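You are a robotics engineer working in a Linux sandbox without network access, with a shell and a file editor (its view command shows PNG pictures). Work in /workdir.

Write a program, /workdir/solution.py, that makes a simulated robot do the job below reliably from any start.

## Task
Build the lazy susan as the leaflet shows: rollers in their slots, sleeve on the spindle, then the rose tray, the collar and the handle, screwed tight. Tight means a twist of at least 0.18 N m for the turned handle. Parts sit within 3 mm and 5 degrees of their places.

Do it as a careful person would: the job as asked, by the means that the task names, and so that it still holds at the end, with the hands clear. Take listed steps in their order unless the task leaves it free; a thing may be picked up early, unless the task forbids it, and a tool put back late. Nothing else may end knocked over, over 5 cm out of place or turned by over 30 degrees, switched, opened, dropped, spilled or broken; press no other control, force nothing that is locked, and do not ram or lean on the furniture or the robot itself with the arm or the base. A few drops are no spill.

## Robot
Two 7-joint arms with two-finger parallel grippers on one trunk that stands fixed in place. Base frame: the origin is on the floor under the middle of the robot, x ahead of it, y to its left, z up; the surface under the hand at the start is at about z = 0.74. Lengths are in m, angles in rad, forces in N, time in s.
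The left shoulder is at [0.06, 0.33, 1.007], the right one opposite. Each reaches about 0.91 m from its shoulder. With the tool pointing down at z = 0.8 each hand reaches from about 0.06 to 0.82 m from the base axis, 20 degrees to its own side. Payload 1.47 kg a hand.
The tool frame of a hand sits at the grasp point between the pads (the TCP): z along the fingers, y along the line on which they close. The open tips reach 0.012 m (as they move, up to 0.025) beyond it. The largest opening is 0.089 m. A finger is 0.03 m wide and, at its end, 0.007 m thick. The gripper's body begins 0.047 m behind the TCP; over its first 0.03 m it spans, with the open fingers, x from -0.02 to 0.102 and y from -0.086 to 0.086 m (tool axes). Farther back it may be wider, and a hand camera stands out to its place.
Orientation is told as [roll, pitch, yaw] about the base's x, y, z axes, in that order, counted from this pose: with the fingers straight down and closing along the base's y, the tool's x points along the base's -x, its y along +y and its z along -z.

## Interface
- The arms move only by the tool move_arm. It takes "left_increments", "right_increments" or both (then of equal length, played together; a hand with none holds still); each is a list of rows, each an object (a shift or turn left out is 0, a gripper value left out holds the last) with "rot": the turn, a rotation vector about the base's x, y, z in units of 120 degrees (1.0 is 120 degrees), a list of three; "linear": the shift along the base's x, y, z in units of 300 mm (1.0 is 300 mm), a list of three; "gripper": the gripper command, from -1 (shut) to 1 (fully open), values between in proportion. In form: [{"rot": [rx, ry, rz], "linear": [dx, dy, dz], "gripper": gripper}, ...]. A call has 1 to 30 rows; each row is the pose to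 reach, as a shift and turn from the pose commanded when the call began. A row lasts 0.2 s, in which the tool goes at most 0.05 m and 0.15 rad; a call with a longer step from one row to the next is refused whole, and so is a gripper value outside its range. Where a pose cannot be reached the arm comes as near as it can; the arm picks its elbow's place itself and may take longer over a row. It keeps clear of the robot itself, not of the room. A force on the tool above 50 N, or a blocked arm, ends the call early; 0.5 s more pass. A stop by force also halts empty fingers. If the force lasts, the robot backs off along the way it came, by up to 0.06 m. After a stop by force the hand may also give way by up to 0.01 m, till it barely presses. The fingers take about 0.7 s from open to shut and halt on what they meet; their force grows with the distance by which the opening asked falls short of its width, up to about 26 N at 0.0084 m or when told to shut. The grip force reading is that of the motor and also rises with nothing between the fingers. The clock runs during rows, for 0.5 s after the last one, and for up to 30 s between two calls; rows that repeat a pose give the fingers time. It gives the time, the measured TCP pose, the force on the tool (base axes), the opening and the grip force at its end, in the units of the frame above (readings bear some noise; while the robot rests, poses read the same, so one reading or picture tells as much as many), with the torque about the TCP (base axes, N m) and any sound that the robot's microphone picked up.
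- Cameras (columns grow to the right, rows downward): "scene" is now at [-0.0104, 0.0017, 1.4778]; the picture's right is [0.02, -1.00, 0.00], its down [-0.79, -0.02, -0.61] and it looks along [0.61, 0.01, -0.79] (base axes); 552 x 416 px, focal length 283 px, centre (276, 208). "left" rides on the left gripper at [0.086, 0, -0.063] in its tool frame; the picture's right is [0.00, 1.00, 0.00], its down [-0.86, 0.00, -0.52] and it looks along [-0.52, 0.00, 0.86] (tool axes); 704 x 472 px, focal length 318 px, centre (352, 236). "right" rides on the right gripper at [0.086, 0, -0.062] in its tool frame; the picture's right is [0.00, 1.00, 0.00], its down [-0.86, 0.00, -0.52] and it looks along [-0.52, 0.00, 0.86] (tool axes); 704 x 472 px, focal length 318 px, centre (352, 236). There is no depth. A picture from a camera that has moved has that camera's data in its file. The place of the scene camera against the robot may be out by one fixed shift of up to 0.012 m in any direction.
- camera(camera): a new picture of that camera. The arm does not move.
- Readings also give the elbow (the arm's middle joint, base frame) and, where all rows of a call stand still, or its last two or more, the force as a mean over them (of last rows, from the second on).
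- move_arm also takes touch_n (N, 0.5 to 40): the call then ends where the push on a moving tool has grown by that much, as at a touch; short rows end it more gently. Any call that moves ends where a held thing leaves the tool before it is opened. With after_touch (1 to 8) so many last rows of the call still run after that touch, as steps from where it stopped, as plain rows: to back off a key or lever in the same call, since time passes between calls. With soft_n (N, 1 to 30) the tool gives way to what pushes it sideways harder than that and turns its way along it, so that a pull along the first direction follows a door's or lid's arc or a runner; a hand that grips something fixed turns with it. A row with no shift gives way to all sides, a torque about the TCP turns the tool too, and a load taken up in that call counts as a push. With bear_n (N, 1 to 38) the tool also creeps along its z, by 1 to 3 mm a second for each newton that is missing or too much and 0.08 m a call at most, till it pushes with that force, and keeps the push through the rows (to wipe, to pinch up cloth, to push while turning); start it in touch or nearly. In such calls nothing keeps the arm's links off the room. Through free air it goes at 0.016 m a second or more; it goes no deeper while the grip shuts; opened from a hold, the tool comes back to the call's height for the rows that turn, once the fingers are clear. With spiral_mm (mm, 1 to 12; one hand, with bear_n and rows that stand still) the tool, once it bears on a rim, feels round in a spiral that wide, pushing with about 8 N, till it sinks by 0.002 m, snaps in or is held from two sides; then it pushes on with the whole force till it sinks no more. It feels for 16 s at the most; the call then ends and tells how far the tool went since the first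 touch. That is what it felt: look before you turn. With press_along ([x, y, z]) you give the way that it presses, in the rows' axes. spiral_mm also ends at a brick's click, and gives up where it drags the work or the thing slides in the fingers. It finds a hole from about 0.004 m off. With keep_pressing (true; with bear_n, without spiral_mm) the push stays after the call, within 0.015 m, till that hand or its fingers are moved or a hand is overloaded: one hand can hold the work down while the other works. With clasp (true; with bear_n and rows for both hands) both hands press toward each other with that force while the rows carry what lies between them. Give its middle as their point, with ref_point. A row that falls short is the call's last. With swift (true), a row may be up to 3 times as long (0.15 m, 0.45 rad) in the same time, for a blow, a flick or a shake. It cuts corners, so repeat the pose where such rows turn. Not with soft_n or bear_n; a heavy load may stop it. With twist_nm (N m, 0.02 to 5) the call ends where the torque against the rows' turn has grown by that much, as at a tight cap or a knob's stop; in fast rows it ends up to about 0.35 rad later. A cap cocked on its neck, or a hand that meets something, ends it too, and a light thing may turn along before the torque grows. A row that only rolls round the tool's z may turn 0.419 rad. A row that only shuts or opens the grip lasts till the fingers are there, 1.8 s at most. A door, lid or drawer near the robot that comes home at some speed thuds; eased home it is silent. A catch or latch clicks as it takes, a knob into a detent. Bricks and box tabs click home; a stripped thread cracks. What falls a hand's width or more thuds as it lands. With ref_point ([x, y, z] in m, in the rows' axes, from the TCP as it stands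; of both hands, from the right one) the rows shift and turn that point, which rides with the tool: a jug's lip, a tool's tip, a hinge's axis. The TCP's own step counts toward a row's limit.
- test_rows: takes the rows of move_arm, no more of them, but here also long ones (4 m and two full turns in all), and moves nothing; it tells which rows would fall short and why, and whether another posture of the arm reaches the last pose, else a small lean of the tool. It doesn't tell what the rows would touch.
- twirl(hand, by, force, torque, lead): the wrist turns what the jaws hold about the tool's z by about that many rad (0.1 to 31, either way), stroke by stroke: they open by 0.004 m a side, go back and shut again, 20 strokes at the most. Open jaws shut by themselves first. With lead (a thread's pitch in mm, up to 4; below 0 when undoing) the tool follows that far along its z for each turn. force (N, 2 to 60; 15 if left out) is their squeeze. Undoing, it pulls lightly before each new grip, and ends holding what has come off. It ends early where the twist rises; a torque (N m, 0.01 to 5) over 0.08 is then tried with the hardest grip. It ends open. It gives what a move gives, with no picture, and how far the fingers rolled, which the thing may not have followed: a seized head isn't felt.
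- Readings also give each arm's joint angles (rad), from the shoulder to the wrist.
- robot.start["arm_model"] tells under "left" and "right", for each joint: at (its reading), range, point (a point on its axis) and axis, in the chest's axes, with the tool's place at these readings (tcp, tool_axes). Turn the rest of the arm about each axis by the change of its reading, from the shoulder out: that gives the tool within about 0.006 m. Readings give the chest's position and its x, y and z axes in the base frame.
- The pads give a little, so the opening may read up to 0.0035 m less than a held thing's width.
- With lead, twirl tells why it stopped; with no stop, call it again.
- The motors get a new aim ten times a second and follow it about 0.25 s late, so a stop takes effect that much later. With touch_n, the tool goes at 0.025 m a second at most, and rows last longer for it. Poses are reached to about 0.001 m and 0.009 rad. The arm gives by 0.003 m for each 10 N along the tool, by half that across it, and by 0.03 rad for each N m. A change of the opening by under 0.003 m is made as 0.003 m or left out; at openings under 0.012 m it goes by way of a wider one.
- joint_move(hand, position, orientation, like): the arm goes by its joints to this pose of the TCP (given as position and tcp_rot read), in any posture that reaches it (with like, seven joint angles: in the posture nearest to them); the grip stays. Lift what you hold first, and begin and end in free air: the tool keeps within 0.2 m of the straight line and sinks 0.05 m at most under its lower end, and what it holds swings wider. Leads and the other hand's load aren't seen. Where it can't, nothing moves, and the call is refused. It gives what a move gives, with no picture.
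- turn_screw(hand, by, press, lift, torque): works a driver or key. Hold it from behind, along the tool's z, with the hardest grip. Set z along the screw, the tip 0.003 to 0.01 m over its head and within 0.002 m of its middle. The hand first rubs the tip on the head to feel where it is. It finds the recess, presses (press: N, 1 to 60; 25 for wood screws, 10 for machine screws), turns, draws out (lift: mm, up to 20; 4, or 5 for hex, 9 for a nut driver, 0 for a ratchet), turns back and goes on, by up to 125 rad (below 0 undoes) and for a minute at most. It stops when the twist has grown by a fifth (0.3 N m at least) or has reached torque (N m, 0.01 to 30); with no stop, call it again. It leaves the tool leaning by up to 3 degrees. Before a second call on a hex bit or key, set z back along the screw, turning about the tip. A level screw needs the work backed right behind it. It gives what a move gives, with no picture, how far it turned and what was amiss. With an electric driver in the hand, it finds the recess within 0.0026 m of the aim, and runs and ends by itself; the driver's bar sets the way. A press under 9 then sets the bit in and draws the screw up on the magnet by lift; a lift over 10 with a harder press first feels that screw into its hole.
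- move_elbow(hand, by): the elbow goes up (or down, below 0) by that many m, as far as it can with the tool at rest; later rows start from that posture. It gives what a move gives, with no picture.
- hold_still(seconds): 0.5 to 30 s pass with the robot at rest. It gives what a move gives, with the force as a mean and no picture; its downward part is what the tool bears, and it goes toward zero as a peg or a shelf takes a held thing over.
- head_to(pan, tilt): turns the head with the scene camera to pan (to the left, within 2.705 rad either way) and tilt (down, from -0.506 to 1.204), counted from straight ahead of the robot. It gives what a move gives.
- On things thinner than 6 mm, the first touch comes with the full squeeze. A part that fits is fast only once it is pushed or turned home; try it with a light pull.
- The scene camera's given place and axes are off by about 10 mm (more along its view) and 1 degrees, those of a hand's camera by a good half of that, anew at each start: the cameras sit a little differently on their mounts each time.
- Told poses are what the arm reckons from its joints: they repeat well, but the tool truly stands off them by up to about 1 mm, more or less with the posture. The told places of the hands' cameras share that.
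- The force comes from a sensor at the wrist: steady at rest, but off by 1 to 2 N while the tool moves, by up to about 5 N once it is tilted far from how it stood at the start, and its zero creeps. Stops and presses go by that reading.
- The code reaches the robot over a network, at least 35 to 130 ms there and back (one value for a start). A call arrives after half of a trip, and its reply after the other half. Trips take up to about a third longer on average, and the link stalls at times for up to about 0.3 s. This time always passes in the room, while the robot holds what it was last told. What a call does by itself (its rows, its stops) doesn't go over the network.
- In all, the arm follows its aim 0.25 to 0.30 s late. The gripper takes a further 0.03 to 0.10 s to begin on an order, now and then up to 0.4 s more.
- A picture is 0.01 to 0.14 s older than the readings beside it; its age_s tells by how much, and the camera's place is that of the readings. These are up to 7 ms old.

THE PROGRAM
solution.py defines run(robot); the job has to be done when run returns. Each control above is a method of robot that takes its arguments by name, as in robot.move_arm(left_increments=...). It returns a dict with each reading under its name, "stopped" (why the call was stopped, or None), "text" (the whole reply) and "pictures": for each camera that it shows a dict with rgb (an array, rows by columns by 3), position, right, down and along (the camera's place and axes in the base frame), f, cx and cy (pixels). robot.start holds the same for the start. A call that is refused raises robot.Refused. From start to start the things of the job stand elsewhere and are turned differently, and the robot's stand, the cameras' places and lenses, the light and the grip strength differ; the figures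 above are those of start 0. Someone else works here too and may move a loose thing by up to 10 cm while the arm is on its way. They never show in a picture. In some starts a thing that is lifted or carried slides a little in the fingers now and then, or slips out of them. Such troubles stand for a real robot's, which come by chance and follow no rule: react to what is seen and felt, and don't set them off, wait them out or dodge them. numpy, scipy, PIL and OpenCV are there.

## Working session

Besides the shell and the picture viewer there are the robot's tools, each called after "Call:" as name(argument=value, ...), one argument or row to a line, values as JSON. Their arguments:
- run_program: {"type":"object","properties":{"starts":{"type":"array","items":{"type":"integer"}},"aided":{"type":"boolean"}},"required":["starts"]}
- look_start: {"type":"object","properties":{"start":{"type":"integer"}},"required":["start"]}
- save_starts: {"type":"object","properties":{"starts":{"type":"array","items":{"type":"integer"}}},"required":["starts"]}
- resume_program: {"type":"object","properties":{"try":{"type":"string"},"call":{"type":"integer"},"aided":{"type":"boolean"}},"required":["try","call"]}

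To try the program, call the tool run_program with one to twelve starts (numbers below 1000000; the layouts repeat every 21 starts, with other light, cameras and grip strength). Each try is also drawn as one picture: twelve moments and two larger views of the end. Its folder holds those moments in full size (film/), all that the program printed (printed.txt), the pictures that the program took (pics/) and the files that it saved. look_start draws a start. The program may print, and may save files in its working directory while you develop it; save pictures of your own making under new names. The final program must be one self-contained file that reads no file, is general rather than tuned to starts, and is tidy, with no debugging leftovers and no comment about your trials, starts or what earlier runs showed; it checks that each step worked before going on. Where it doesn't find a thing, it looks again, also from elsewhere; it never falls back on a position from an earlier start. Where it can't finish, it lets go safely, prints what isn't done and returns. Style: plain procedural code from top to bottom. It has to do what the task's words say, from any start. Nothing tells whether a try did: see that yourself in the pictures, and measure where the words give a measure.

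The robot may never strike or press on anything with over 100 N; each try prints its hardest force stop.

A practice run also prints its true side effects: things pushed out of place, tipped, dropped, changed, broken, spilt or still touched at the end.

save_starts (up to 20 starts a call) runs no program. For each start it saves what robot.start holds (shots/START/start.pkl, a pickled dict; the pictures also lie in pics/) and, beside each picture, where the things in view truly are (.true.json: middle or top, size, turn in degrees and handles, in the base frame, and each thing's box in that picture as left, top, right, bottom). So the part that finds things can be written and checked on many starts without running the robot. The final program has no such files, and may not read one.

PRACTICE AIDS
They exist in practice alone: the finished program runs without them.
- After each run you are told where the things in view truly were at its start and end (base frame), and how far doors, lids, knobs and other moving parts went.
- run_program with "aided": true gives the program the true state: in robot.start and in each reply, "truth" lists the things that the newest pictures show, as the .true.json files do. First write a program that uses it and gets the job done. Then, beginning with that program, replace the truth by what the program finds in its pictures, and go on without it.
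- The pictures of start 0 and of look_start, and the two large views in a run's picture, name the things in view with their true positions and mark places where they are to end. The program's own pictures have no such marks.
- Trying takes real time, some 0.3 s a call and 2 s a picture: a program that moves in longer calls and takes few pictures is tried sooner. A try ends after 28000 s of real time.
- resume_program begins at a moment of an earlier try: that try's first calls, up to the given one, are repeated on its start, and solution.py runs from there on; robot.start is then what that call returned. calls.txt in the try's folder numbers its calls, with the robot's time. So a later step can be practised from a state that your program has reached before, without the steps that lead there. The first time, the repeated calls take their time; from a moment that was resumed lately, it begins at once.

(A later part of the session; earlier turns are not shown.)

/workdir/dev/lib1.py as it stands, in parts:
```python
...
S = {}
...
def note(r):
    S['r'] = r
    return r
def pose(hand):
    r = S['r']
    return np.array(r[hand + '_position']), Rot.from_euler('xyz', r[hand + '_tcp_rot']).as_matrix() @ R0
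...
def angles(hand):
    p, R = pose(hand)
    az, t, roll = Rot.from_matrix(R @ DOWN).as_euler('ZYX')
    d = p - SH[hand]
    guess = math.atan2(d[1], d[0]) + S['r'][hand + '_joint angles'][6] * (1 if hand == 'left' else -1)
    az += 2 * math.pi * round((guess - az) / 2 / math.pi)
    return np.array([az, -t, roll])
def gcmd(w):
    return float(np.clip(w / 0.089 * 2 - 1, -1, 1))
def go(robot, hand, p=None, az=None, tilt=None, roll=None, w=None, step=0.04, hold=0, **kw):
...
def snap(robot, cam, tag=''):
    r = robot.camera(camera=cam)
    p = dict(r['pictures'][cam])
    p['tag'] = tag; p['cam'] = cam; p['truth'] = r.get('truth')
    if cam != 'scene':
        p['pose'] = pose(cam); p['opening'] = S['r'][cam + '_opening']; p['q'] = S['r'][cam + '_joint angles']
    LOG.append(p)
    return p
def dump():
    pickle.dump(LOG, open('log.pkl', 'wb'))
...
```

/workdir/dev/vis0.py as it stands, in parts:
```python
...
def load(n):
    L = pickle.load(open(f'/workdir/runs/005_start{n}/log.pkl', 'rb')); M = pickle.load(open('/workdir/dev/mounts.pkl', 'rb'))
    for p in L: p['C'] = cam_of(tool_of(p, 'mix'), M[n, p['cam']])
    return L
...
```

```bash
cd /workdir; cat dev/lib1.py dev/kin0.py dev/vis0.py dev/prof.py
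```

```text
import math, pickle, json, time
import numpy as np
from scipy.spatial.transform import Rotation as Rot
np.set_printoptions(precision=4, suppress=True, linewidth=200)
R0 = np.diag([-1.0, 1.0, -1.0])
DOWN = np.diag([1.0, -1.0, -1.0])
SH = {'left': np.array([0.06, 0.33, 1.007]), 'right': np.array([0.06, -0.33, 1.007])}
S = {}
LOG = []
def note(r):
    S['r'] = r
    return r
def pose(hand):
    r = S['r']
    return np.array(r[hand + '_position']), Rot.from_euler('xyz', r[hand + '_tcp_rot']).as_matrix() @ R0
def tool(az, tilt=0.0, roll=0.0):
    return Rot.from_euler('ZYX', [az, -tilt, roll]).as_matrix() @ DOWN
def angles(hand):
    p, R = pose(hand)
    az, t, roll = Rot.from_matrix(R @ DOWN).as_euler('ZYX')
    d = p - SH[hand]
    guess = math.atan2(d[1], d[0]) + S['r'][hand + '_joint angles'][6] * (1 if hand == 'left' else -1)
    az += 2 * math.pi * round((guess - az) / 2 / math.pi)
    return np.array([az, -t, roll])
def gcmd(w):
    return float(np.clip(w / 0.089 * 2 - 1, -1, 1))
def go(robot, hand, p=None, az=None, tilt=None, roll=None, w=None, step=0.04, hold=0, **kw):
    p0, Ra = pose(hand)
    a0 = angles(hand)
    a1 = np.array([a if b is None else b for a, b in zip(a0, (az, tilt, roll))])
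    p1 = p0 if p is None else np.array(p, float)
    n = max(1, math.ceil(np.linalg.norm(p1 - p0) / step), math.ceil(np.linalg.norm(a1 - a0) / 0.135))
    path = [(p0 + (p1 - p0) * i / n, tool(*(a0 + (a1 - a0) * i / n))) for i in list(range(1, n + 1)) + [n] * hold]
    pb, Rb = p0, Ra
    while path:
        part, path = path[:20], path[20:]
        rows = []
        for q, R in part:
            row = {'linear': list((q - pb) / 0.3), 'rot': list(Rot.from_matrix(R @ Rb.T).as_rotvec() / math.radians(120))}
            if w is not None: row['gripper'] = gcmd(w)
            rows.append(row)
        r = note(robot.move_arm(**{hand + '_increments': rows}, **kw))
        pb, Rb = part[-1]
        if r['stopped']:
            print('stopped', r['stopped']); break
    extra = [l for l in r['text'].split('\n') if not l.startswith(('left_', 'right_', 'time_s', 'chest', 'head', 'stops so'))]
    extra = [l for l in extra if 'joints allow' not in l and 'hardest' not in l]
    if extra: print('   ', extra)
    return r
def snap(robot, cam, tag=''):
    r = robot.camera(camera=cam)
    p = dict(r['pictures'][cam])
    p['tag'] = tag; p['cam'] = cam; p['truth'] = r.get('truth')
    if cam != 'scene':
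        p['pose'] = pose(cam); p['opening'] = S['r'][cam + '_opening']; p['q'] = S['r'][cam + '_joint angles']
    LOG.append(p)
    return p
def dump():
    pickle.dump(LOG, open('log.pkl', 'wb'))
def thing(robot, name):
    return [t for t in robot.start['truth'] if name in t['name']]
def show(hand, tag=''):
    r = S['r']
    print(tag, r['time_s'], r[hand + '_position'], angles(hand).round(3), 'F', r[hand + '_force'], 'T', r[hand + '_torque'], 'w', r[hand + '_opening'], r[hand + '_grip_force'], 'q', r[hand + '_joint angles'], 'E', r[hand + '_elbow'])
def view(robot, hand, target, dist, az, tilt, tag=''):
    R = tool(az, tilt)
    along = R @ np.array([-0.5174, 0, 0.8557])
    p = np.array(target) - along * dist - R @ np.array([0.086, 0, -0.063])
    go(robot, hand, p, az, tilt, 0, hold=2)
    show(hand, tag)
    return snap(robot, hand, tag)
def rodrigues(a, t):
    K = np.array([[0, -a[2], a[1]], [a[2], 0, -a[0]], [-a[1], a[0], 0]])
    return np.eye(3) + math.sin(t) * K + (1 - math.cos(t)) * K @ K
def fk(start, hand, q):
    m = start['arm_model'][hand]
    R = np.array(start['chest axes']).T; t = np.array(start['chest position'], float)
    pts, axs = [], []
    for a, p, q0, qi in zip(m['axis'], m['point'], m['at'], q):
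        a = np.array(a) / np.linalg.norm(a); p = np.array(p)
        pts.append(R @ p + t); axs.append(R @ a)
        Q = rodrigues(a, qi - q0)
        t = R @ (p - Q @ p) + t; R = R @ Q
    return R @ np.array(m['tcp']) + t, R @ np.array(m['tool_axes']).T, np.array(pts), np.array(axs)
exec(open('/workdir/dev/lib1.py').read())
import cv2
from scipy.optimize import least_squares
from scipy.ndimage import map_coordinates, gaussian_filter1d
from PIL import Image
MN = np.array([[0, -0.8557, -0.5174], [1, 0, 0], [0, -0.5174, 0.8557]]); MN = Rot.from_matrix(MN).as_matrix()
PN = np.array([0.0863, 0, -0.0629])
def tool_of(p, mode='cam'):
    C = Rot.from_matrix(np.c_[p['right'], p['down'], p['along']]).as_matrix()
    R = C @ MN.T
    if mode == 'cam': return p['position'] - R @ PN, R
    if mode == 'mix': return p['pose'][0], R
    return p['pose']
def cam_of(tp, m):
    t, R = tp
    return t + R @ (PN + m[:3]), R @ MN @ Rot.from_rotvec(m[3:6]).as_matrix()
CX, CY, F = 351.5, 235.5, 318.5
def proj(cam, X):
    c = (X - cam[0]) @ cam[1]
    return c[..., :2] / c[..., 2:] * F + [CX, CY]
def back(cam, uv, z):
    d = np.concatenate([(np.asarray(uv, float) - [CX, CY]) / F, np.ones(np.shape(uv)[:-1] + (1,))], -1) @ cam[1].T
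    return cam[0] + d * ((z - cam[0][2]) / d[..., 2])[..., None]
def edges(img, uv, nrm, rng, sign=0):
    s = np.arange(-rng - 2, rng + 2.01, 0.25)
    P = uv[:, None] + nrm[:, None] * s[None, :, None]
    tg = np.c_[-nrm[:, 1], nrm[:, 0]]
    if img.ndim == 2: img = img[..., None]
    V = np.stack([sum(map_coordinates(img[..., c], [(P + k * tg[:, None])[..., 1], (P + k * tg[:, None])[..., 0]], order=1, mode='nearest') for k in (-1, 0, 1)) / 3 for c in range(img.shape[2])], -1)
    G = gaussian_filter1d(V, 3, axis=1, order=1) * 4
    g = np.linalg.norm(G, axis=2) if sign == 0 else sign * G.sum(2)
    i = np.argmax(g[:, 8:-8], 1) + 8; k = np.arange(len(uv))
    a, b, c = g[k, i - 1], g[k, i], g[k, i + 1]
    d = s[i] + 0.25 * np.clip(0.5 * (a - c) / np.minimum(a - 2 * b + c, -1e-9), -1, 1)
    ok = (b >= a) & (b >= c) & (uv[:, 0] > 4) & (uv[:, 0] < 699) & (uv[:, 1] > 4) & (uv[:, 1] < 467)
    return d, b * ok
def normals(cam, X, Nn):
    # X points, Nn outward 3D normals within the plane; returns uv and the 2D normal
    uv = proj(cam, X)
    T = np.cross([0, 0, 1], Nn)
    t = proj(cam, X + 1e-4 * T) - uv; t /= np.linalg.norm(t, axis=1)[:, None]
    n = np.c_[t[:, 1], -t[:, 0]]
    n *= np.sign(np.sum(n * (proj(cam, X + 1e-4 * Nn) - uv), 1))[:, None]
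    return uv, n
def truth(L, name):
    return [t for p in L for t in p['truth'] or [] if name in t['name']][0]
def finger_mask(p):
    g = cv2.GaussianBlur(p['rgb'].max(2), (0, 0), 1.5) < 62
    g[:270] = 0
    n, lab = cv2.connectedComponents(g.astype(np.uint8))
    return cv2.dilate(np.isin(lab, [l for l in np.unique(lab[-1]) if l]).astype(np.uint8), np.ones((13, 13)))
def load(n):
    L = pickle.load(open(f'/workdir/runs/005_start{n}/log.pkl', 'rb')); M = pickle.load(open('/workdir/dev/mounts.pkl', 'rb'))
    for p in L: p['C'] = cam_of(tool_of(p, 'mix'), M[n, p['cam']])
    return L
def ortho(p, c, half, px, ex=(0, -1, 0), ey=(1, 0, 0), grid=0.01):
    s = np.linspace(-half, half, px)
    X = np.array(c) + s[None, :, None] * np.array(ex) - s[:, None, None] * np.array(ey)
    uv = proj(p['C'], X).astype(np.float32)
    im = cv2.remap(p['rgb'], uv[..., 0], uv[..., 1], cv2.INTER_CUBIC)
    if grid:
        for a in np.arange(-10, 11) * grid:
            for b in np.arange(-10, 11) * grid:
                cv2.circle(im, (int(round((a / half + 1) / 2 * (px - 1))), int(round((b / half + 1) / 2 * (px - 1)))), 2 if a == b == 0 else 1, (0, 255, 255), -1)
    return im
def sheet(ims, cols, out):
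    ims = list(ims) + [np.zeros_like(ims[0])] * (-len(ims) % cols)
    Image.fromarray(np.vstack([np.hstack(ims[i:i + cols]) for i in range(0, len(ims), cols)])).save(out)
exec(open('/workdir/dev/vis0.py').read())
exec(open('/workdir/src/p0_head.py').read()); exec(open('/workdir/src/p2_vision.py').read())
state['solids'] = {}
def mk(p):
    t, R = tool_of(p, 'mix')
    return dict(rgb=p['rgb'].astype(np.float32), eye=p['C'][0], axes=p['C'][1], tcp=t, tool=R, opening=p['opening'], f=F, centre=np.array([CX, CY]))
def fit(part, shots, free_tilt=True, reaches=(6, 4, 3, 2)):
    for reach in reaches:
        Q = axis_frame(part['axis']); M = []
        for s in shots:
            P, T, O, C = part_outline(part, s['eye']); W = P @ Q.T + part['middle']
            k = ~hidden(s, W, [part]) & (W[:, 2] > part.get('floor', 0))
            M.append((s, P[k] @ Q.T, match_edges(s, s['rgb'], W[k], T[k] @ Q.T, O[k] @ Q.T, reach), P[k], O[k]))
        def err(x):
            R = turn_by(Q @ [x[3], x[4], 0])
            return np.concatenate([edge_errors(s, P @ R.T + part['middle'] + x[:3], m) for s, P, m, _, _ in M] + [x[3:] * (1 if free_tilt else 1e4)])
        x = robust_fit(err, np.zeros(5), reach)
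        part = dict(part, middle=part['middle'] + x[:3], axis=turn_by(Q @ [x[3], x[4], 0]) @ part['axis'])
    return part
def unroll(part, shots, out):
    # edge points as (r, h) found in the pictures
    Q = axis_frame(part['axis'])
    for s in shots:
        P, T, O, C = part_outline(part, s['eye']); W = P @ Q.T + part['middle']
        k = ~hidden(s, W, [part]) & (W[:, 2] > part.get('floor', 0)); P, T, O, W = P[k], T[k], O[k], W[k]
        m = match_edges(s, s['rgb'], W, T @ Q.T, O @ Q.T, 3.5)
        e = edge_errors(s, W, m); O = unit(O)
        sc = ((project(s, W + 1e-4 * O @ Q.T) - project(s, W)) * m[1]).sum(1) / 1e-4
        X = P - O * (e / sc)[:, None]; k = (m[2] > 0.99) & (sc > 900)
        out.append(np.c_[np.hypot(X[k, 0], X[k, 1]), X[k, 2], np.hypot(P[k, 0], P[k, 1]), P[k, 2], -(e / sc)[k]] * 1000)
def overlay(part, s, px=400):
    Q = axis_frame(part['axis']); P, T, O, C = part_outline(part, s['eye']); W = P @ Q.T + part['middle']
    uv = project(s, W[~hidden(s, W, [part]) & (W[:, 2] > part.get('floor', 0))]); c = project(s, part['middle']); h = abs(uv - c).max() * 1.2; k = px / 2 / h
    im = cv2.warpAffine(s['rgb'].astype(np.uint8), np.array([[k, 0, px / 2 - k * c[0]], [0, k, px / 2 - k * c[1]]]), (px, px), flags=cv2.INTER_CUBIC)
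    for u in (uv - c) * k + px / 2: cv2.circle(im, tuple(np.round(u).astype(int).tolist()), 1, (0, 255, 255), -1)
    return im
if __name__ == '__main__':
    import sys
    ims = []
    for name in sys.argv[1:]:
        out = []
        for n in [1, 4, 6, 8, 13, 14, 16, 19]:
            L = load(n); t = truth(L, name); shots = [mk(p) for p in L if p['tag'] == name]
            y, ti = np.radians([t['yaw'], t['tilt']])
            ax = -heading(y) * math.sin(ti) + UP * math.cos(ti)
            if name == 'roller':
                ax = heading(y + math.pi / 2); t = [q for q in L[-1]['truth'] + L[-8]['truth'] if 'roller' in q['name']]; t = min(t, key=lambda q: q['centre'][0])
            p0 = make_part(name, t['centre'], ax)
            if name == 'roller': p0['floor'] = 0.772
            p = fit(p0, shots, name == 'handle')
            print(name, n, ((p['middle'] - p0['middle']) * 1000).round(1), p['middle'][2].round(4), np.degrees(np.arccos(p['axis'][2])).round(1), t['tilt'])
            unroll(p, shots, out)
            if n in (4, 14): ims += [overlay(p, s) for s in shots[:2]]
        out = np.vstack(out)
        for key in sorted({(round(a, 1), round(b, 1)) for a, b in out[:, 2:4].tolist()}, key=lambda k: k[::-1]):
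            k = (abs(out[:, 2:4] - key) < 0.06).all(1)
            if k.sum() > 12 and (name == 'handle' or k.sum() > 40): print(key, k.sum(), np.median(out[k, :2], 0).round(2), end=' | ')
        print()
    sheet(ims, 4, 'v/a.png')
```

View /workdir/start0/pics/000_scene.png

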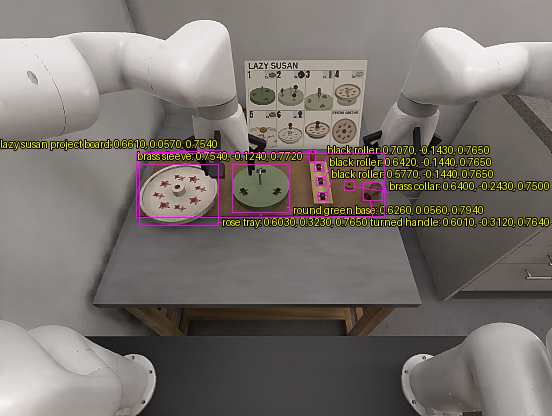

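```bash
cd /workdir; python3 -c "
import pickle,json
s=pickle.load(open('shots/0/start.pkl','rb'))
print(s.keys())
print(json.dumps(s['arm_model']['left']))
print(json.dumps(s['arm_model']['right']))
for t in json.load(open([f for f in __import__('glob').glob('shots/0/**/*scene*.true.json',recursive=True)][0])): print(t)
"; cat dev/ba.py dev/fing.py; cat dev/iktest.py | head -50
```

```text
dict_keys(['stopped', 'text', 'time_s', 'left_position', 'left_tcp_rot', 'left_force', 'left_torque', 'left_opening', 'left_grip_force', 'left_joint angles', 'left_elbow', 'right_position', 'right_tcp_rot', 'right_force', 'right_torque', 'right_opening', 'right_grip_force', 'right_joint angles', 'right_elbow', 'chest position', 'chest axes', 'head pan, tilt', 'pictures', 'arm_model'])
{"at": [0.56985, -0.10071, -0.05236, 2.00207, -0.00611, 1.24023, -2.61974], "range": [[-3.05433, 3.05433], [-2.02458, 2.05949], [-3.05433, 3.05433], [-0.05236, 3.15905], [-3.05433, 3.05433], [-1.65806, 3.10669], [-3.05433, 3.05433]], "point": [[0.06, 0.33, 0.0], [0.06, 0.33, 0.0], [0.0352, 0.3459, 0.2915], [0.0806, 0.3201, 0.2968], [0.3839, 0.1471, 0.2589], [0.3839, 0.1471, 0.2589], [0.4499, 0.1094, 0.1619]], "axis": [[0.0, 0.0, -1.0], [0.5395, 0.842, 0.0], [0.0847, -0.0543, -0.9949], [0.4949, 0.869, -0.0053], [-0.8211, 0.4696, 0.3246], [0.4966, 0.868, 0.0006], [-0.0003, -0.0005, 1.0]], "slides": [false, false, false, false, false, false, false], "tcp": [0.4499, 0.1095, 0.0121], "tool_axes": [[-1.0, -0.0022, -0.0003], [-0.0022, 1.0, 0.0005], [0.0003, 0.0005, -1.0]]}
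{"at": [1.39853, -0.31905, -1.15419, 2.08724, -0.31346, 1.20393, -2.76303], "range": [[-3.05433, 3.05433], [-2.02458, 2.05949], [-3.05433, 3.05433], [-0.05236, 3.15905], [-3.05433, 3.05433], [-1.65806, 3.10669], [-3.05433, 3.05433]], "point": [[0.06, -0.33, 0.0], [0.06, -0.33, 0.0], [0.0442, -0.4205, 0.2782], [0.095, -0.4089, 0.2849], [0.4254, -0.3029, 0.231], [0.4254, -0.3029, 0.231], [0.4961, -0.2749, 0.134]], "axis": [[0.0, 0.0, 1.0], [-0.9852, 0.1715, 0.0], [-0.0538, -0.309, 0.9495], [-0.2498, 0.9248, 0.2868], [0.8673, 0.3454, -0.3585], [-0.3704, 0.9289, -0.0011], [0.0006, -0.001, -1.0]], "slides": [false, false, false, false, false, false, false], "tcp": [0.4962, -0.275, -0.0158], "tool_axes": [[-1.0, -0.0009, -0.0006], [-0.0009, 1.0, -0.001], [0.0006, -0.001, -1.0]]}
time_s
things
exec(open('/workdir/dev/vis0.py').read())
import sys
def base_model(b, sh):
    R, rs, pl, pw, gl, gw = sh
    P, N, K = [], [], []
    a = np.linspace(0, 2 * np.pi, 90, endpoint=False)
    P.append(np.c_[R * np.cos(a), R * np.sin(a)]); N.append(np.c_[np.cos(a), np.sin(a)]); K += [0] * 90
    for k in range(3):
        an = b[3] + k * 2 * np.pi / 3; Q = np.array([[np.cos(an), np.sin(an)], [-np.sin(an), np.cos(an)]])
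        p, n = [], []
        for s in (1, -1):
            for u in (-.6, -.2, .2, .6): p.append([u * pw, s * pl]); n.append([0, -s])
            for u in (-.85, -.65, -.45, .45, .65, .85): p.append([s * pw, u * pl]); n.append([-s, 0])
            p.append([s * gl, 0]); n.append([-s, 0])
            for t in (1, -1):
                for u in (.35, .65): p.append([s * (pw + u * (gl - pw)), t * gw]); n.append([0, -t])
        P.append((np.array(p) + [rs, 0]) @ Q); N.append(np.array(n) @ Q); K += [1] * len(p)
    P = np.vstack(P); N = np.vstack(N)
    return np.c_[P + b[:2], np.full(len(P), b[2])], np.c_[N, np.zeros(len(N))], np.array(K)
res = {}
for n in [1, 4, 6, 8, 13, 14, 16, 19]:
    L = pickle.load(open(f'runs/005_start{n}/log.pkl', 'rb')); t = truth(L, 'base')
    for h in ['left', 'right']:
      for mode in sys.argv[1:]:
        V = [p for p in L if p['cam'] == h and p['tag'] == 'base']
        TP = [tool_of(p, mode) for p in V]; FM = [finger_mask(p) for p in V]
        b0 = np.r_[t['centre'][:2], 0.770, np.radians(t['yaw'] + 90)]
        x = np.r_[np.zeros(6), b0, 0.065, 0.016, 0.008, 0.016, 0.003]
        def mod(x): return base_model(x[6:10], np.r_[0.095, x[10:]])
        for it, rng in enumerate((22, 14, 8, 4, 3, 2, 2)):
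            X, Nn, K = mod(x); M = []
            for p, tp, fm in zip(V, TP, FM):
                uv, nr = normals(cam_of(tp, x), X, Nn)
                f = p['rgb'].astype(np.float32)
                img = f[..., 1] if it > 2 else np.maximum(f[..., 1] - 0.5 * (f[..., 0] + f[..., 2]) - 0.3 * np.maximum(f[..., 0] - f[..., 1], 0), 0)
                d, g = edges(img, uv, nr, rng, -1) if it <= 2 else edges(f, uv, nr, rng)
                ui = np.clip(uv.round().astype(int), 0, [703, 471])
                ok = (g > 1) & (fm[ui[:, 1], ui[:, 0]] == 0) & ((K == 0) | (it > 1))
                M.append((uv + nr * d[:, None], nr, ok))
            xs = x.copy()
            def r(x):
                X = mod(x)[0]
                return np.concatenate([np.sum((proj(cam_of(tp, x), X) - m[0]) * m[1], 1)[m[2]] for tp, m in zip(TP, M)] + [(x - xs) * (100 if it < 3 else 3), (x[10:] - xs[10:]) * (1e4 if it < 3 else 0)])
            o = least_squares(r, x, loss='soft_l1', f_scale=max(rng / 6, 0.3), x_scale=1e-3); x = o.x
        print(n, h, mode, 'mount', (x[:6] * 1000).round(1), 'base', ((x[6:10] - b0) * 1000).round(1), 'shape', (x[10:] * 1000).round(1), 'med %.2f' % np.median(abs(o.fun)))
        res[n, h, mode] = x
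pickle.dump(res, open('dev/ba.pkl', 'wb'))
exec(open('/workdir/dev/vis0.py').read())
BA = pickle.load(open('dev/ba.pkl', 'rb'))
names = 'a1 t1 a2 d a3 a4 t2 e yo z0 z1 z2 z3'.split()
g0 = np.array([15, 7, 15, 1, 14, 7, 12, 22, 0, 12, 20, 24, 25]) / 1000
def fmodel(g, w, k):
    a1, t1, a2, d, a3, a4, t2, e, yo = g[:9]; z = g[9 + k]; h = w / 2 + yo
    # start, end, outward, n
    segs = [((a1, h + t1, z - .004), (a1, h + t1, z - .016), (0, 1, 0), 8), ((a2, h + .0035, z), (a2, h + .0055, z), (0, 0, 1), 3),
            ((.010, h, z - d), (-.010, h, z - d), (0, -1, 0), 8), ((-a3, h, z - .006), (-a3, h, z - .030), (0, -1, 0), 10)]
    if k >= 2: segs += [((a4, h + t2, z - e - .003), (a4, h + t2, z - e - .015), (0, 1, 0), 8), ((a4, h + t2 - .001, z - e), (a4, h + t2 - .003, z - e), (0, 0, 1), 3)]
    X, T, N, K = [], [], [], []
    for s in (1, -1):
        for j, (p, q, o, n) in enumerate(segs):
            p, q, o = (np.array(v) * [1, s, 1] for v in (p, q, o))
            X.append(p + (q - p) * np.linspace(0, 1, n)[:, None]); T.append(np.tile((q - p) / np.linalg.norm(q - p), (n, 1))); N.append(np.tile(o, (n, 1))); K += [j] * n
    return np.vstack(X), np.vstack(T), np.vstack(N), np.array(K)
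ID = (np.zeros(3), np.eye(3))
def nrm2(cam, X, T, N):
    uv = proj(cam, X); t = proj(cam, X + 1e-4 * T) - uv; t /= np.linalg.norm(t, axis=1)[:, None]
    n = np.c_[t[:, 1], -t[:, 0]]
    return uv, n * np.sign(np.sum(n * (proj(cam, X + 1e-4 * N) - uv), 1))[:, None]
D = []
for n in [1, 4, 6, 8, 13, 14, 16, 19]:
    L = pickle.load(open(f'runs/005_start{n}/log.pkl', 'rb'))
    for h in ['left', 'right']:
        V = [p for p in L if p['cam'] == h and p['tag'] == 'fingers'][:4]
        D.append((n, h, [(p['rgb'].astype(np.float32).mean(2), p['opening']) for p in V], BA[n, h, 'mix'][:6]))
def meas(g, m, V, rng, ks=range(4)):
    out = []
    for k in ks:
        img, w = V[k]
        X, T, N, K = fmodel(g, w, k); uv, nr = nrm2(cam_of(ID, m), X, T, N)
        d, s = edges(img, uv, nr, rng, 1)
        out.append((k, w, uv + nr * d[:, None], nr, s > 12, K))
    return out
def resid(g, m, M):
    return np.concatenate([np.sum((proj(cam_of(ID, m), fmodel(g, w, k)[0]) - t) * nr, 1)[ok] for k, w, t, nr, ok, K in M])
g = g0.copy(); ms = np.array([d[3] for d in D])
sig = np.array([.6, .6, .8, 2, 2, 5]) * 1e-3
for it, rng in enumerate((10, 7, 4, 3, 2, 2)):
    Ms = [meas(g, m, d[2], rng) for m, d in zip(ms, D)]
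    for gn in range(3):
        H = np.zeros((13 + 6 * len(D),) * 2); b = np.zeros(len(H)); allr = []
        for i, (M, d) in enumerate(zip(Ms, D)):
            x = np.r_[g, ms[i]]; r = resid(g, ms[i], M); allr.append(r)
            J = np.array([(resid((x + e)[:13], (x + e)[13:], M) - r) / 1e-6 for e in np.eye(19) * 1e-6]).T
            w = 1 / (1 + (r / max(.3, rng / 4)) ** 2) / 0.5 ** 2 * (0.02 if it < 2 else 1); ix = np.r_[0:13, 13 + 6 * i:19 + 6 * i]
            H[np.ix_(ix, ix)] += J.T @ (J * w[:, None]); b[ix] -= J.T @ (w * r)
            H[ix[13:], ix[13:]] += 1 / sig ** 2; b[ix[13:]] -= (ms[i] - d[3]) / sig ** 2
        H[range(13), range(13)] += 1 / 0.003 ** 2; b[:13] -= (g - g0) / 0.003 ** 2
        dx = np.linalg.solve(H, b); g = g + dx[:13]; ms = ms + dx[13:].reshape(-1, 6)
    print(rng, dict(zip(names, (g * 1000).round(2).tolist())), np.median(abs(np.concatenate(allr))))
E = []
for m, d in zip(ms, D):
    M = meas(g, m, d[2], 2, (0, 2))
    o = least_squares(lambda x: resid(g, x, M), m, loss='cauchy', f_scale=0.3, x_scale=1e-3)
    print(d[0], d[1], 'all-BA', ((m - d[3]) * 1000).round(1), 'two-all', ((o.x - m) * 1000).round(1), len(o.fun)); E.append(m - d[3])
print(np.mean(E, 0) * 1000, np.std(E, 0) * 1000)
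for k in range(4):
    R = {}
    for m, d in zip(ms, D):
        kk, w, t, nr, ok, K = meas(g, m, d[2], 2, (k,))[0]
        r = np.sum((proj(cam_of(ID, m), fmodel(g, w, k)[0]) - t) * nr, 1); side = np.arange(len(K)) >= len(K) // 2
        for j in set(K):
            for s in (0, 1): R.setdefault((int(j), s), []).extend(r[ok & (K == j) & (side == s)])
    print(k, {j: (round(float(np.median(v)), 2), round(float(np.std(v)), 2)) for j, v in R.items() if len(v)})
pickle.dump({(d[0], d[1]): m for d, m in zip(D, ms)}, open('dev/mounts.pkl', 'wb'))
exec(open('dev/lib1.py').read()); exec(open('dev/kin0.py').read())
import re
s=pickle.load(open('shots/0/start.pkl','rb'))
rows=[]
for l in open('runs/004_start0/printed.txt'):
    m=re.match(r'(\w+) ([\d.]+) (\[.*?\]) \[(.*?)\] F .* q (\[.*?\]) E (\[.*?\])',l)
    if m: rows.append((m[1],np.array(eval(m[3])),np.array([float(x) for x in m[4].split()]),np.array(eval(m[5])),np.array(eval(m[6]))))
def step(hand,q,p,R,k=0):
    for _ in range(4):
        pp,RR,P,A=fk(s,hand,q)
        J=np.vstack([np.cross(A,pp-P).T,A.T])
        e=np.r_[p-pp,Rot.from_matrix(R@RR.T).as_rotvec()]
        q=q+J.T@np.linalg.solve(J@J.T+1e-5*np.eye(6),e)
    return q
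prev={}
for tag,p,a,q,E in rows:
    hand='left' if np.linalg.norm(fk(s,'left',q)[0]-p)<0.02 else 'right'
    pp,RR,P,A=fk(s,hand,q)
    u=(P[4]-P[0]);d=np.linalg.norm(u);u/=d
    up=np.array([0,0,1])-u[2]*u;up/=np.linalg.norm(up);lf=np.cross(up,u)
    sw=math.atan2((P[3]-P[0])@lf,(P[3]-P[0])@up)
    out=''
    if hand in prev:
        p0,a0,q0=prev[hand];qq=q0
        for t in np.linspace(0,1,30)[1:]: qq=step(hand,qq,p0+(p-p0)*t,tool(*(a0+(a-a0)*t)))
        out=fk(s,hand,qq)[2][3]-E
    prev[hand]=(p,a,q)
    print(hand,tag,a,'E',E,'W',P[4].round(3),'d %.3f sw %.2f'%(d,sw),'pred err',out)
```

```bash
cd /workdir; python3 -c "
import pickle,json,glob
for n in range(20):
    T=json.load(open([f for f in glob.glob(f'shots/{n}/**/*scene*.true.json',recursive=True)][0]))
    if isinstance(T,dict): T=T.get('things',T)
    out=[]
    for key in ['board','green base','tray','sleeve','collar','handle']:
        t=[t for t in T if key in t['name']]
        if t:
            t=t[0]; c=t.get('centre',t.get('middle'))
            out.append('%s %.3f %.3f y%s t%s'%(key[-4:],c[0],c[1],t.get('yaw'),t.get('tilt')))
    print(n,' | '.join(out))
"
```

```text
0 oard 0.661 0.057 y-90.0 t0 | base 0.626 0.056 y-90.0 t0 | tray 0.603 0.323 y-168.0 t0 | eeve 0.754 -0.124 y97.0 t0 | llar 0.640 -0.243 y127.0 t0 | ndle 0.601 -0.312 y134.0 t84
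1 oard 0.608 0.099 y-90.0 t0 | base 0.573 0.099 y-90.0 t0 | tray 0.589 0.385 y-133.0 t0 | eeve 0.742 0.009 y-11.0 t0 | llar 0.545 -0.050 y-2.0 t0 | ndle 0.547 -0.296 y-37.0 t91
2 oard 0.601 0.209 y-88.0 t0 | base 0.584 0.215 y-9.0 t0 | tray 0.586 0.504 y179.0 t0 | eeve 0.700 0.058 y115.0 t0 | llar 0.524 0.063 y1.0 t0 | ndle 0.465 0.059 y86.0 t84
3 oard 0.650 0.205 y-90.0 t0 | base 0.655 0.214 y-11.0 t0 | tray 0.611 0.475 y-3.0 t0 | eeve 0.706 0.050 y15.0 t0 | llar 0.581 -0.063 y-72.0 t0 | ndle 0.645 -0.100 y137.0 t84
4 oard 0.608 0.110 y-89.0 t0 | base 0.573 0.110 y-89.0 t0 | tray 0.556 0.358 y6.0 t0 | eeve 0.726 -0.062 y80.0 t0 | llar 0.591 -0.185 y-104.0 t0 | ndle 0.528 -0.289 y-125.0 t91
5 oard 0.600 0.155 y-90.0 t0 | base 0.565 0.155 y-90.0 t0 | tray 0.533 0.437 y-178.0 t0 | eeve 0.713 0.151 y68.0 t0 | llar 0.594 0.015 y89.0 t0 | ndle 0.538 -0.133 y-168.0 t84
6 oard 0.611 0.144 y-89.0 t0 | base 0.576 0.143 y-89.0 t0 | tray 0.540 0.419 y-167.0 t0 | eeve 0.725 -0.087 y14.0 t0 | llar 0.497 -0.008 y157.0 t0 | ndle 0.591 -0.207 y91.0 t0
7 oard 0.650 0.105 y-90.0 t0 | base 0.615 0.105 y-90.0 t0 | tray 0.557 0.397 y2.0 t0 | eeve 0.769 0.116 y35.0 t0 | llar 0.653 -0.163 y-18.0 t0 | ndle 0.592 -0.248 y-112.0 t84
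8 oard 0.650 0.105 y-90.0 t0 | base 0.615 0.105 y-90.0 t0 | tray 0.564 0.401 y-168.0 t0 | eeve 0.777 -0.147 y-14.0 t0 | llar 0.572 -0.040 y-41.0 t0 | ndle 0.539 -0.313 y-62.0 t66
9 oard 0.609 0.149 y-90.0 t0 | base 0.574 0.149 y-90.0 t0 | tray 0.598 0.429 y-119.0 t0 | eeve 0.659 0.024 y-84.0 t0 | llar 0.568 -0.131 y-80.0 t0 | ndle 0.542 -0.208 y162.0 t84
10 oard 0.600 0.255 y-90.0 t0 | base 0.565 0.255 y-90.0 t0 | tray 0.530 0.523 y75.0 t0 | eeve 0.655 0.010 y5.0 t0 | llar 0.594 -0.139 y-48.0 t18 | ndle 0.593 -0.050 y-111.0 t84
11 oard 0.702 0.051 y-90.0 t0 | base 0.667 0.051 y-90.0 t0 | tray 0.706 0.350 y-67.0 t0 | eeve 0.797 -0.222 y142.0 t0 | llar 0.604 -0.343 y-166.0 t19 | ndle 0.713 -0.223 y-8.0 t84
12 base 0.618 0.164 y-89.0 t0 | tray 0.613 0.459 y62.0 t0 | eeve 0.789 -0.128 y135.0 t0 | llar 0.500 0.004 y-61.0 t13 | ndle 0.589 -0.104 y-62.0 t84
13 oard 0.607 0.143 y-90.0 t0 | base 0.599 0.104 y52.0 t0 | tray 0.545 0.438 y-69.0 t0 | eeve 0.683 -0.136 y-73.0 t0 | llar 0.531 -0.152 y90.0 t0 | ndle 0.581 -0.207 y90.0 t0
14 oard 0.596 0.164 y-89.0 t0 | base 0.574 0.111 y10.0 t0 | tray 0.509 0.462 y3.0 t0 | eeve 0.725 0.053 y-60.0 t0 | llar 0.538 -0.090 y-44.0 t0 | ndle 0.538 -0.237 y-164.0 t76
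15 oard 0.601 0.215 y-90.0 t0 | base 0.566 0.215 y-90.0 t0 | tray 0.581 0.479 y173.0 t0 | eeve 0.719 0.112 y49.0 t0 | llar 0.527 -0.080 y90.0 t0 | ndle 0.580 -0.156 y-171.0 t84
16 oard 0.601 0.108 y-90.0 t0 | base 0.567 0.049 y93.0 t0 | tray 0.577 0.396 y-92.0 t0 | eeve 0.679 -0.280 y-158.0 t0 | llar 0.569 -0.162 y-80.0 t0 | ndle 0.555 -0.263 y14.0 t84
17 oard 0.649 0.211 y-89.0 t0 | base 0.613 0.160 y-72.0 t0 | tray 0.568 0.508 y132.0 t0 | eeve 0.698 -0.155 y-4.0 t0 | llar 0.578 -0.146 y-154.0 t0 | ndle 0.636 -0.082 y107.0 t84
18 oard 0.700 0.105 y-90.0 t0 | base 0.709 0.093 y-95.0 t0 | tray 0.641 0.394 y7.0 t0 | eeve 0.795 -0.174 y-143.0 t0 | llar 0.666 -0.154 y48.0 t0 | ndle 0.642 -0.256 y-64.0 t84
19 oard 0.650 0.119 y-90.0 t0 | base 0.629 0.091 y144.0 t0 | tray 0.648 0.377 y90.0 t0 | eeve 0.722 -0.236 y-135.0 t0 | llar 0.625 -0.138 y-6.0 t0 | ndle 0.626 -0.231 y90.0 t0
```

```bash
cd /workdir; cat > dev/e4.py <<'EOF'
exec_log = open('log.txt', 'w')
def say(*a):
    print(*a, file=exec_log, flush=True)
def st(hand, tag=''):
    r = S['r']
    extra = [l for l in r['text'].split('\n') if not l.startswith(('left_', 'right_', 'time_s', 'chest', 'head'))]
    say(tag, 't', r['time_s'], r[hand + '_position'], angles(hand).round(3), 'F', r[hand + '_force'], 'T', r[hand + '_torque'], 'w', r[hand + '_opening'], r[hand + '_grip_force'], 'q', r[hand + '_joint angles'], 'STOP', r['stopped'], extra)
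def tr(robot, cam, name, tag):
    p = snap(robot, cam, tag)
    say('   truth', tag, [(t['name'][:8], t['centre'], t.get('yaw'), t.get('tilt')) for t in p['truth'] if any(n in t['name'] for n in name.split())])
def grip(robot, hand, w):
    note(robot.move_arm(**{hand + '_increments': [{'gripper': gcmd(w)}]}))
def up(robot, hand, z):
    p = pose(hand)[0].copy(); p[2] = z
    go(robot, hand, p)
def run(robot):
    note(robot.start)
    T = robot.start['truth']
    say([(t['name'], t['centre'], t.get('yaw')) for t in T])
    go(robot, 'left', (0.30, 0.30, 1.05), -1.0, 0, 0)
    go(robot, 'right', (0.33, -0.36, 1.05), 0.5, 0, 0)
    T = snap(robot, 'scene')['truth']
    g = lambda n: [t for t in T if n in t['name']]
    base = g('green base')[0]; B = np.array(base['centre'][:2])
    h = 'left'
    for k, r in enumerate(sorted(g('black roller'), key=lambda t: t['centre'][0])):
        c = r['centre']
        go(robot, h, (c[0], c[1], 0.95), 0.0, 0, 0, w=0.035)
        go(robot, h, (c[0], c[1], 0.82), hold=1); st(h, 'hover'); tr(robot, h, 'roller', 'hover')
        go(robot, h, (c[0], c[1], 0.7935), touch_n=4); st(h, 'down')
        grip(robot, h, 0); st(h, 'grip')
        up(robot, h, 0.90); st(h, 'lifted'); tr(robot, h, 'roller', 'lifted')
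        a = math.radians(base['yaw'] + 90 + 120 * k)
        s = B + 0.062 * np.array([math.cos(a), math.sin(a)])
        az = (a + math.pi / 2 + 0.4 + math.pi / 2) % math.pi - math.pi / 2 - 0.4
        go(robot, h, (s[0], s[1], 0.90), az)
        go(robot, h, (s[0], s[1], 0.818), hold=1); st(h, 'over slot'); tr(robot, h, 'roller base', 'over'); snap(robot, 'scene')
        go(robot, h, (s[0], s[1], 0.79), touch_n=3); st(h, 'in slot')
        tr(robot, h, 'roller base', 'in')
        grip(robot, h, 0.025); st(h, 'open')
        up(robot, h, 0.90); tr(robot, h, 'roller base', 'after')
    go(robot, 'left', (0.30, 0.30, 1.05), -1.0, 0, 0)
    h = 'right'
    def put(name, dz, w, zs, zend, h='right', az=0.5, az2=0.5):
        c = g(name)[0]['centre']
        go(robot, h, (c[0], c[1], 1.0), az, 0, 0, w=w)
        go(robot, h, (c[0], c[1], c[2] + dz + 0.04), hold=1); st(h, 'hover'); tr(robot, h, name, 'hover')
        go(robot, h, (c[0], c[1], c[2] + dz), touch_n=4); st(h, 'down')
        grip(robot, h, 0); st(h, 'grip')
        up(robot, h, 0.96); st(h, 'lifted'); tr(robot, h, name, 'lifted')
        go(robot, h, (B[0], B[1], 0.96), az2)
        go(robot, h, (B[0], B[1], zs + dz), hold=1); st(h, 'over'); tr(robot, h, name + ' base', 'over'); snap(robot, 'scene')
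        go(robot, h, (B[0], B[1], zend + dz), touch_n=4); st(h, 'touch')
        tr(robot, h, name + ' base', 'touch')
        if pose(h)[0][2] > zend + dz + 0.008:
            note(robot.move_arm(**{h + '_increments': [{}] * 3}, bear_n=6, spiral_mm=3)); st(h, 'spiral')
            tr(robot, h, name + ' base', 'spiral')
        if name != 'handle':
            grip(robot, h, w); st(h, 'open')
            up(robot, h, 0.96); tr(robot, h, name + ' base', 'after')
    put('sleeve', 0.022, 0.045, 0.841 + 0.026 + 0.004, 0.79)
    go(robot, 'right', (0.33, -0.36, 1.05), 0.5, 0, 0)
    put('tray', 0.022, 0.065, 0.841 + 0.019 + 0.004, 0.795, 'left', -0.8, -0.8)
    go(robot, 'left', (0.30, 0.30, 1.05), -1.0, 0, 0)
    put('collar', 0.0215, 0.055, 0.841 + 0.004 + 0.004, 0.821)
    put('handle', 0.022, 0.065, 0.841 + 0.031 + 0.004, 0.866)
    for k in range(3):
        note(robot.twirl(hand='right', by=6.3, force=20, torque=0.06, lead=1.25)); st('right', 'twirl')
        tr(robot, 'right', 'handle base', 'twirl')
    dump()
EOF
cat dev/lib1.py dev/e4.py > solution.py
```

```text
(no output)
```

Call:
run_program(
  starts=[13],
  aided=true,
)

```text
start 13: the program ran to its end; ended at 162 s after 127 calls; force stops 0; side effects: none; picture: runs/006_start13/film.png
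truly, at the start (base frame, m): round green base middle [0.599, 0.104, 0.794], turned 52.0 degrees; black roller middle [0.522, -0.057, 0.765], turned 180.0 degrees; black roller middle [0.587, -0.057, 0.765], turned 180.0 degrees; black roller middle [0.652, -0.057, 0.765], turned 180.0 degrees; brass sleeve middle [0.683, -0.136, 0.772], turned -73.0 degrees; rose tray middle [0.545, 0.438, 0.765], turned -69.0 degrees; brass collar middle [0.531, -0.152, 0.75], turned 90.0 degrees; turned handle middle [0.581, -0.207, 0.777], turned 90.0 degrees; lazy susan project board middle [0.607, 0.143, 0.754], turned -90.0 degrees
truly, at the end (base frame, m): round green base middle [0.6, 0.1, 0.794], turned 52.0 degrees; brass sleeve middle [0.6, 0.1, 0.796], turned -71.0 degrees; rose tray middle [0.599, 0.101, 0.812], turned -61.0 degrees; brass collar middle [0.6, 0.101, 0.835], turned 90.0 degrees; turned handle middle [0.589, -0.08, 0.799], turned 84.0 degrees; lazy susan project board middle [0.607, 0.143, 0.754], turned -90.0 degrees; lazy susan leaflet middle [0.884, -0.029, 0.873], turned -91.0 degrees; yellow t-shirt middle [0.889, 0.306, 0.775], its own corners (two of the hem, then the upper outer ends) [[0.913, 0.246, 0.741], [0.866, 0.297, 0.741], [0.9, 0.412, 0.741], [0.928, 0.33, 0.741]], the middle of its top edge [0.91, 0.322, 0.817], 17% lying open
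stopped stopped in row 1 (left hand): the force on the tool changed by as much as was asked; the commanded pose now lies on the row's line, as far along as the tool got
    ["stopped in row 1 (left hand): the force on the tool changed by as much as was asked; the commanded pose now lies on the row's line, as far along as the tool got"]
stopped stopped in row 1 (left hand): the force on the tool changed by as much as was asked; the commanded pose now lies on the row's line, as far along as the tool got
    ["stopped in row 1 (left hand): the force on the tool changed by as much as was asked; the commanded pose now lies on the row's line, as far along as the tool got"]
    ['left hand out of reach, approached as far as the arm can: row 4 (row 4: the arm is stretched; short by 0.012 m and 0.017 rad)']
stopped stopped in row 1 (left hand): the force on the tool changed by as much as was asked; the commanded pose now lies on the row's line, as far along as the tool got
    ["stopped in row 1 (left hand): the force on the tool changed by as much as was asked; the commanded pose now lies on the row's line, as far along as the tool got"]
stopped stopped in row 1 (right hand): the force on the tool changed by as much as was asked; the commanded pose now lies on the row's line, as far along as the tool got
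    ["stopped in row 1 (right hand): the force on the tool changed by as much as was asked; the commanded pose now lies on the row's line, as far along as the tool got"]
stopped stopped in row 1 (left hand): the force on the tool changed by as much as was asked; the commanded pose now lies on the row's line, as far along as the tool got
    ["stopped in row 1 (left hand): the force on the tool changed by as much as was asked; the commanded pose now lies on the row's line, as far along as the tool got"]
stopped stopped in row 1 (right hand): the force on the tool changed by as much as was asked; the commanded pose now lies on the row's line, as far along as the tool got
    ["stopped in row 1 (right hand): the force on the tool changed by as much as was asked; the commanded pose now lies on the row's line, as far along as the tool got"]
stopped stopped in row 6 (right hand): the held thing left the tool; the commanded pose is now the measured one
    ['heard: thud', 'stopped in row 6 (right hand): the held thing left the tool; the commanded pose is now the measured one']
```

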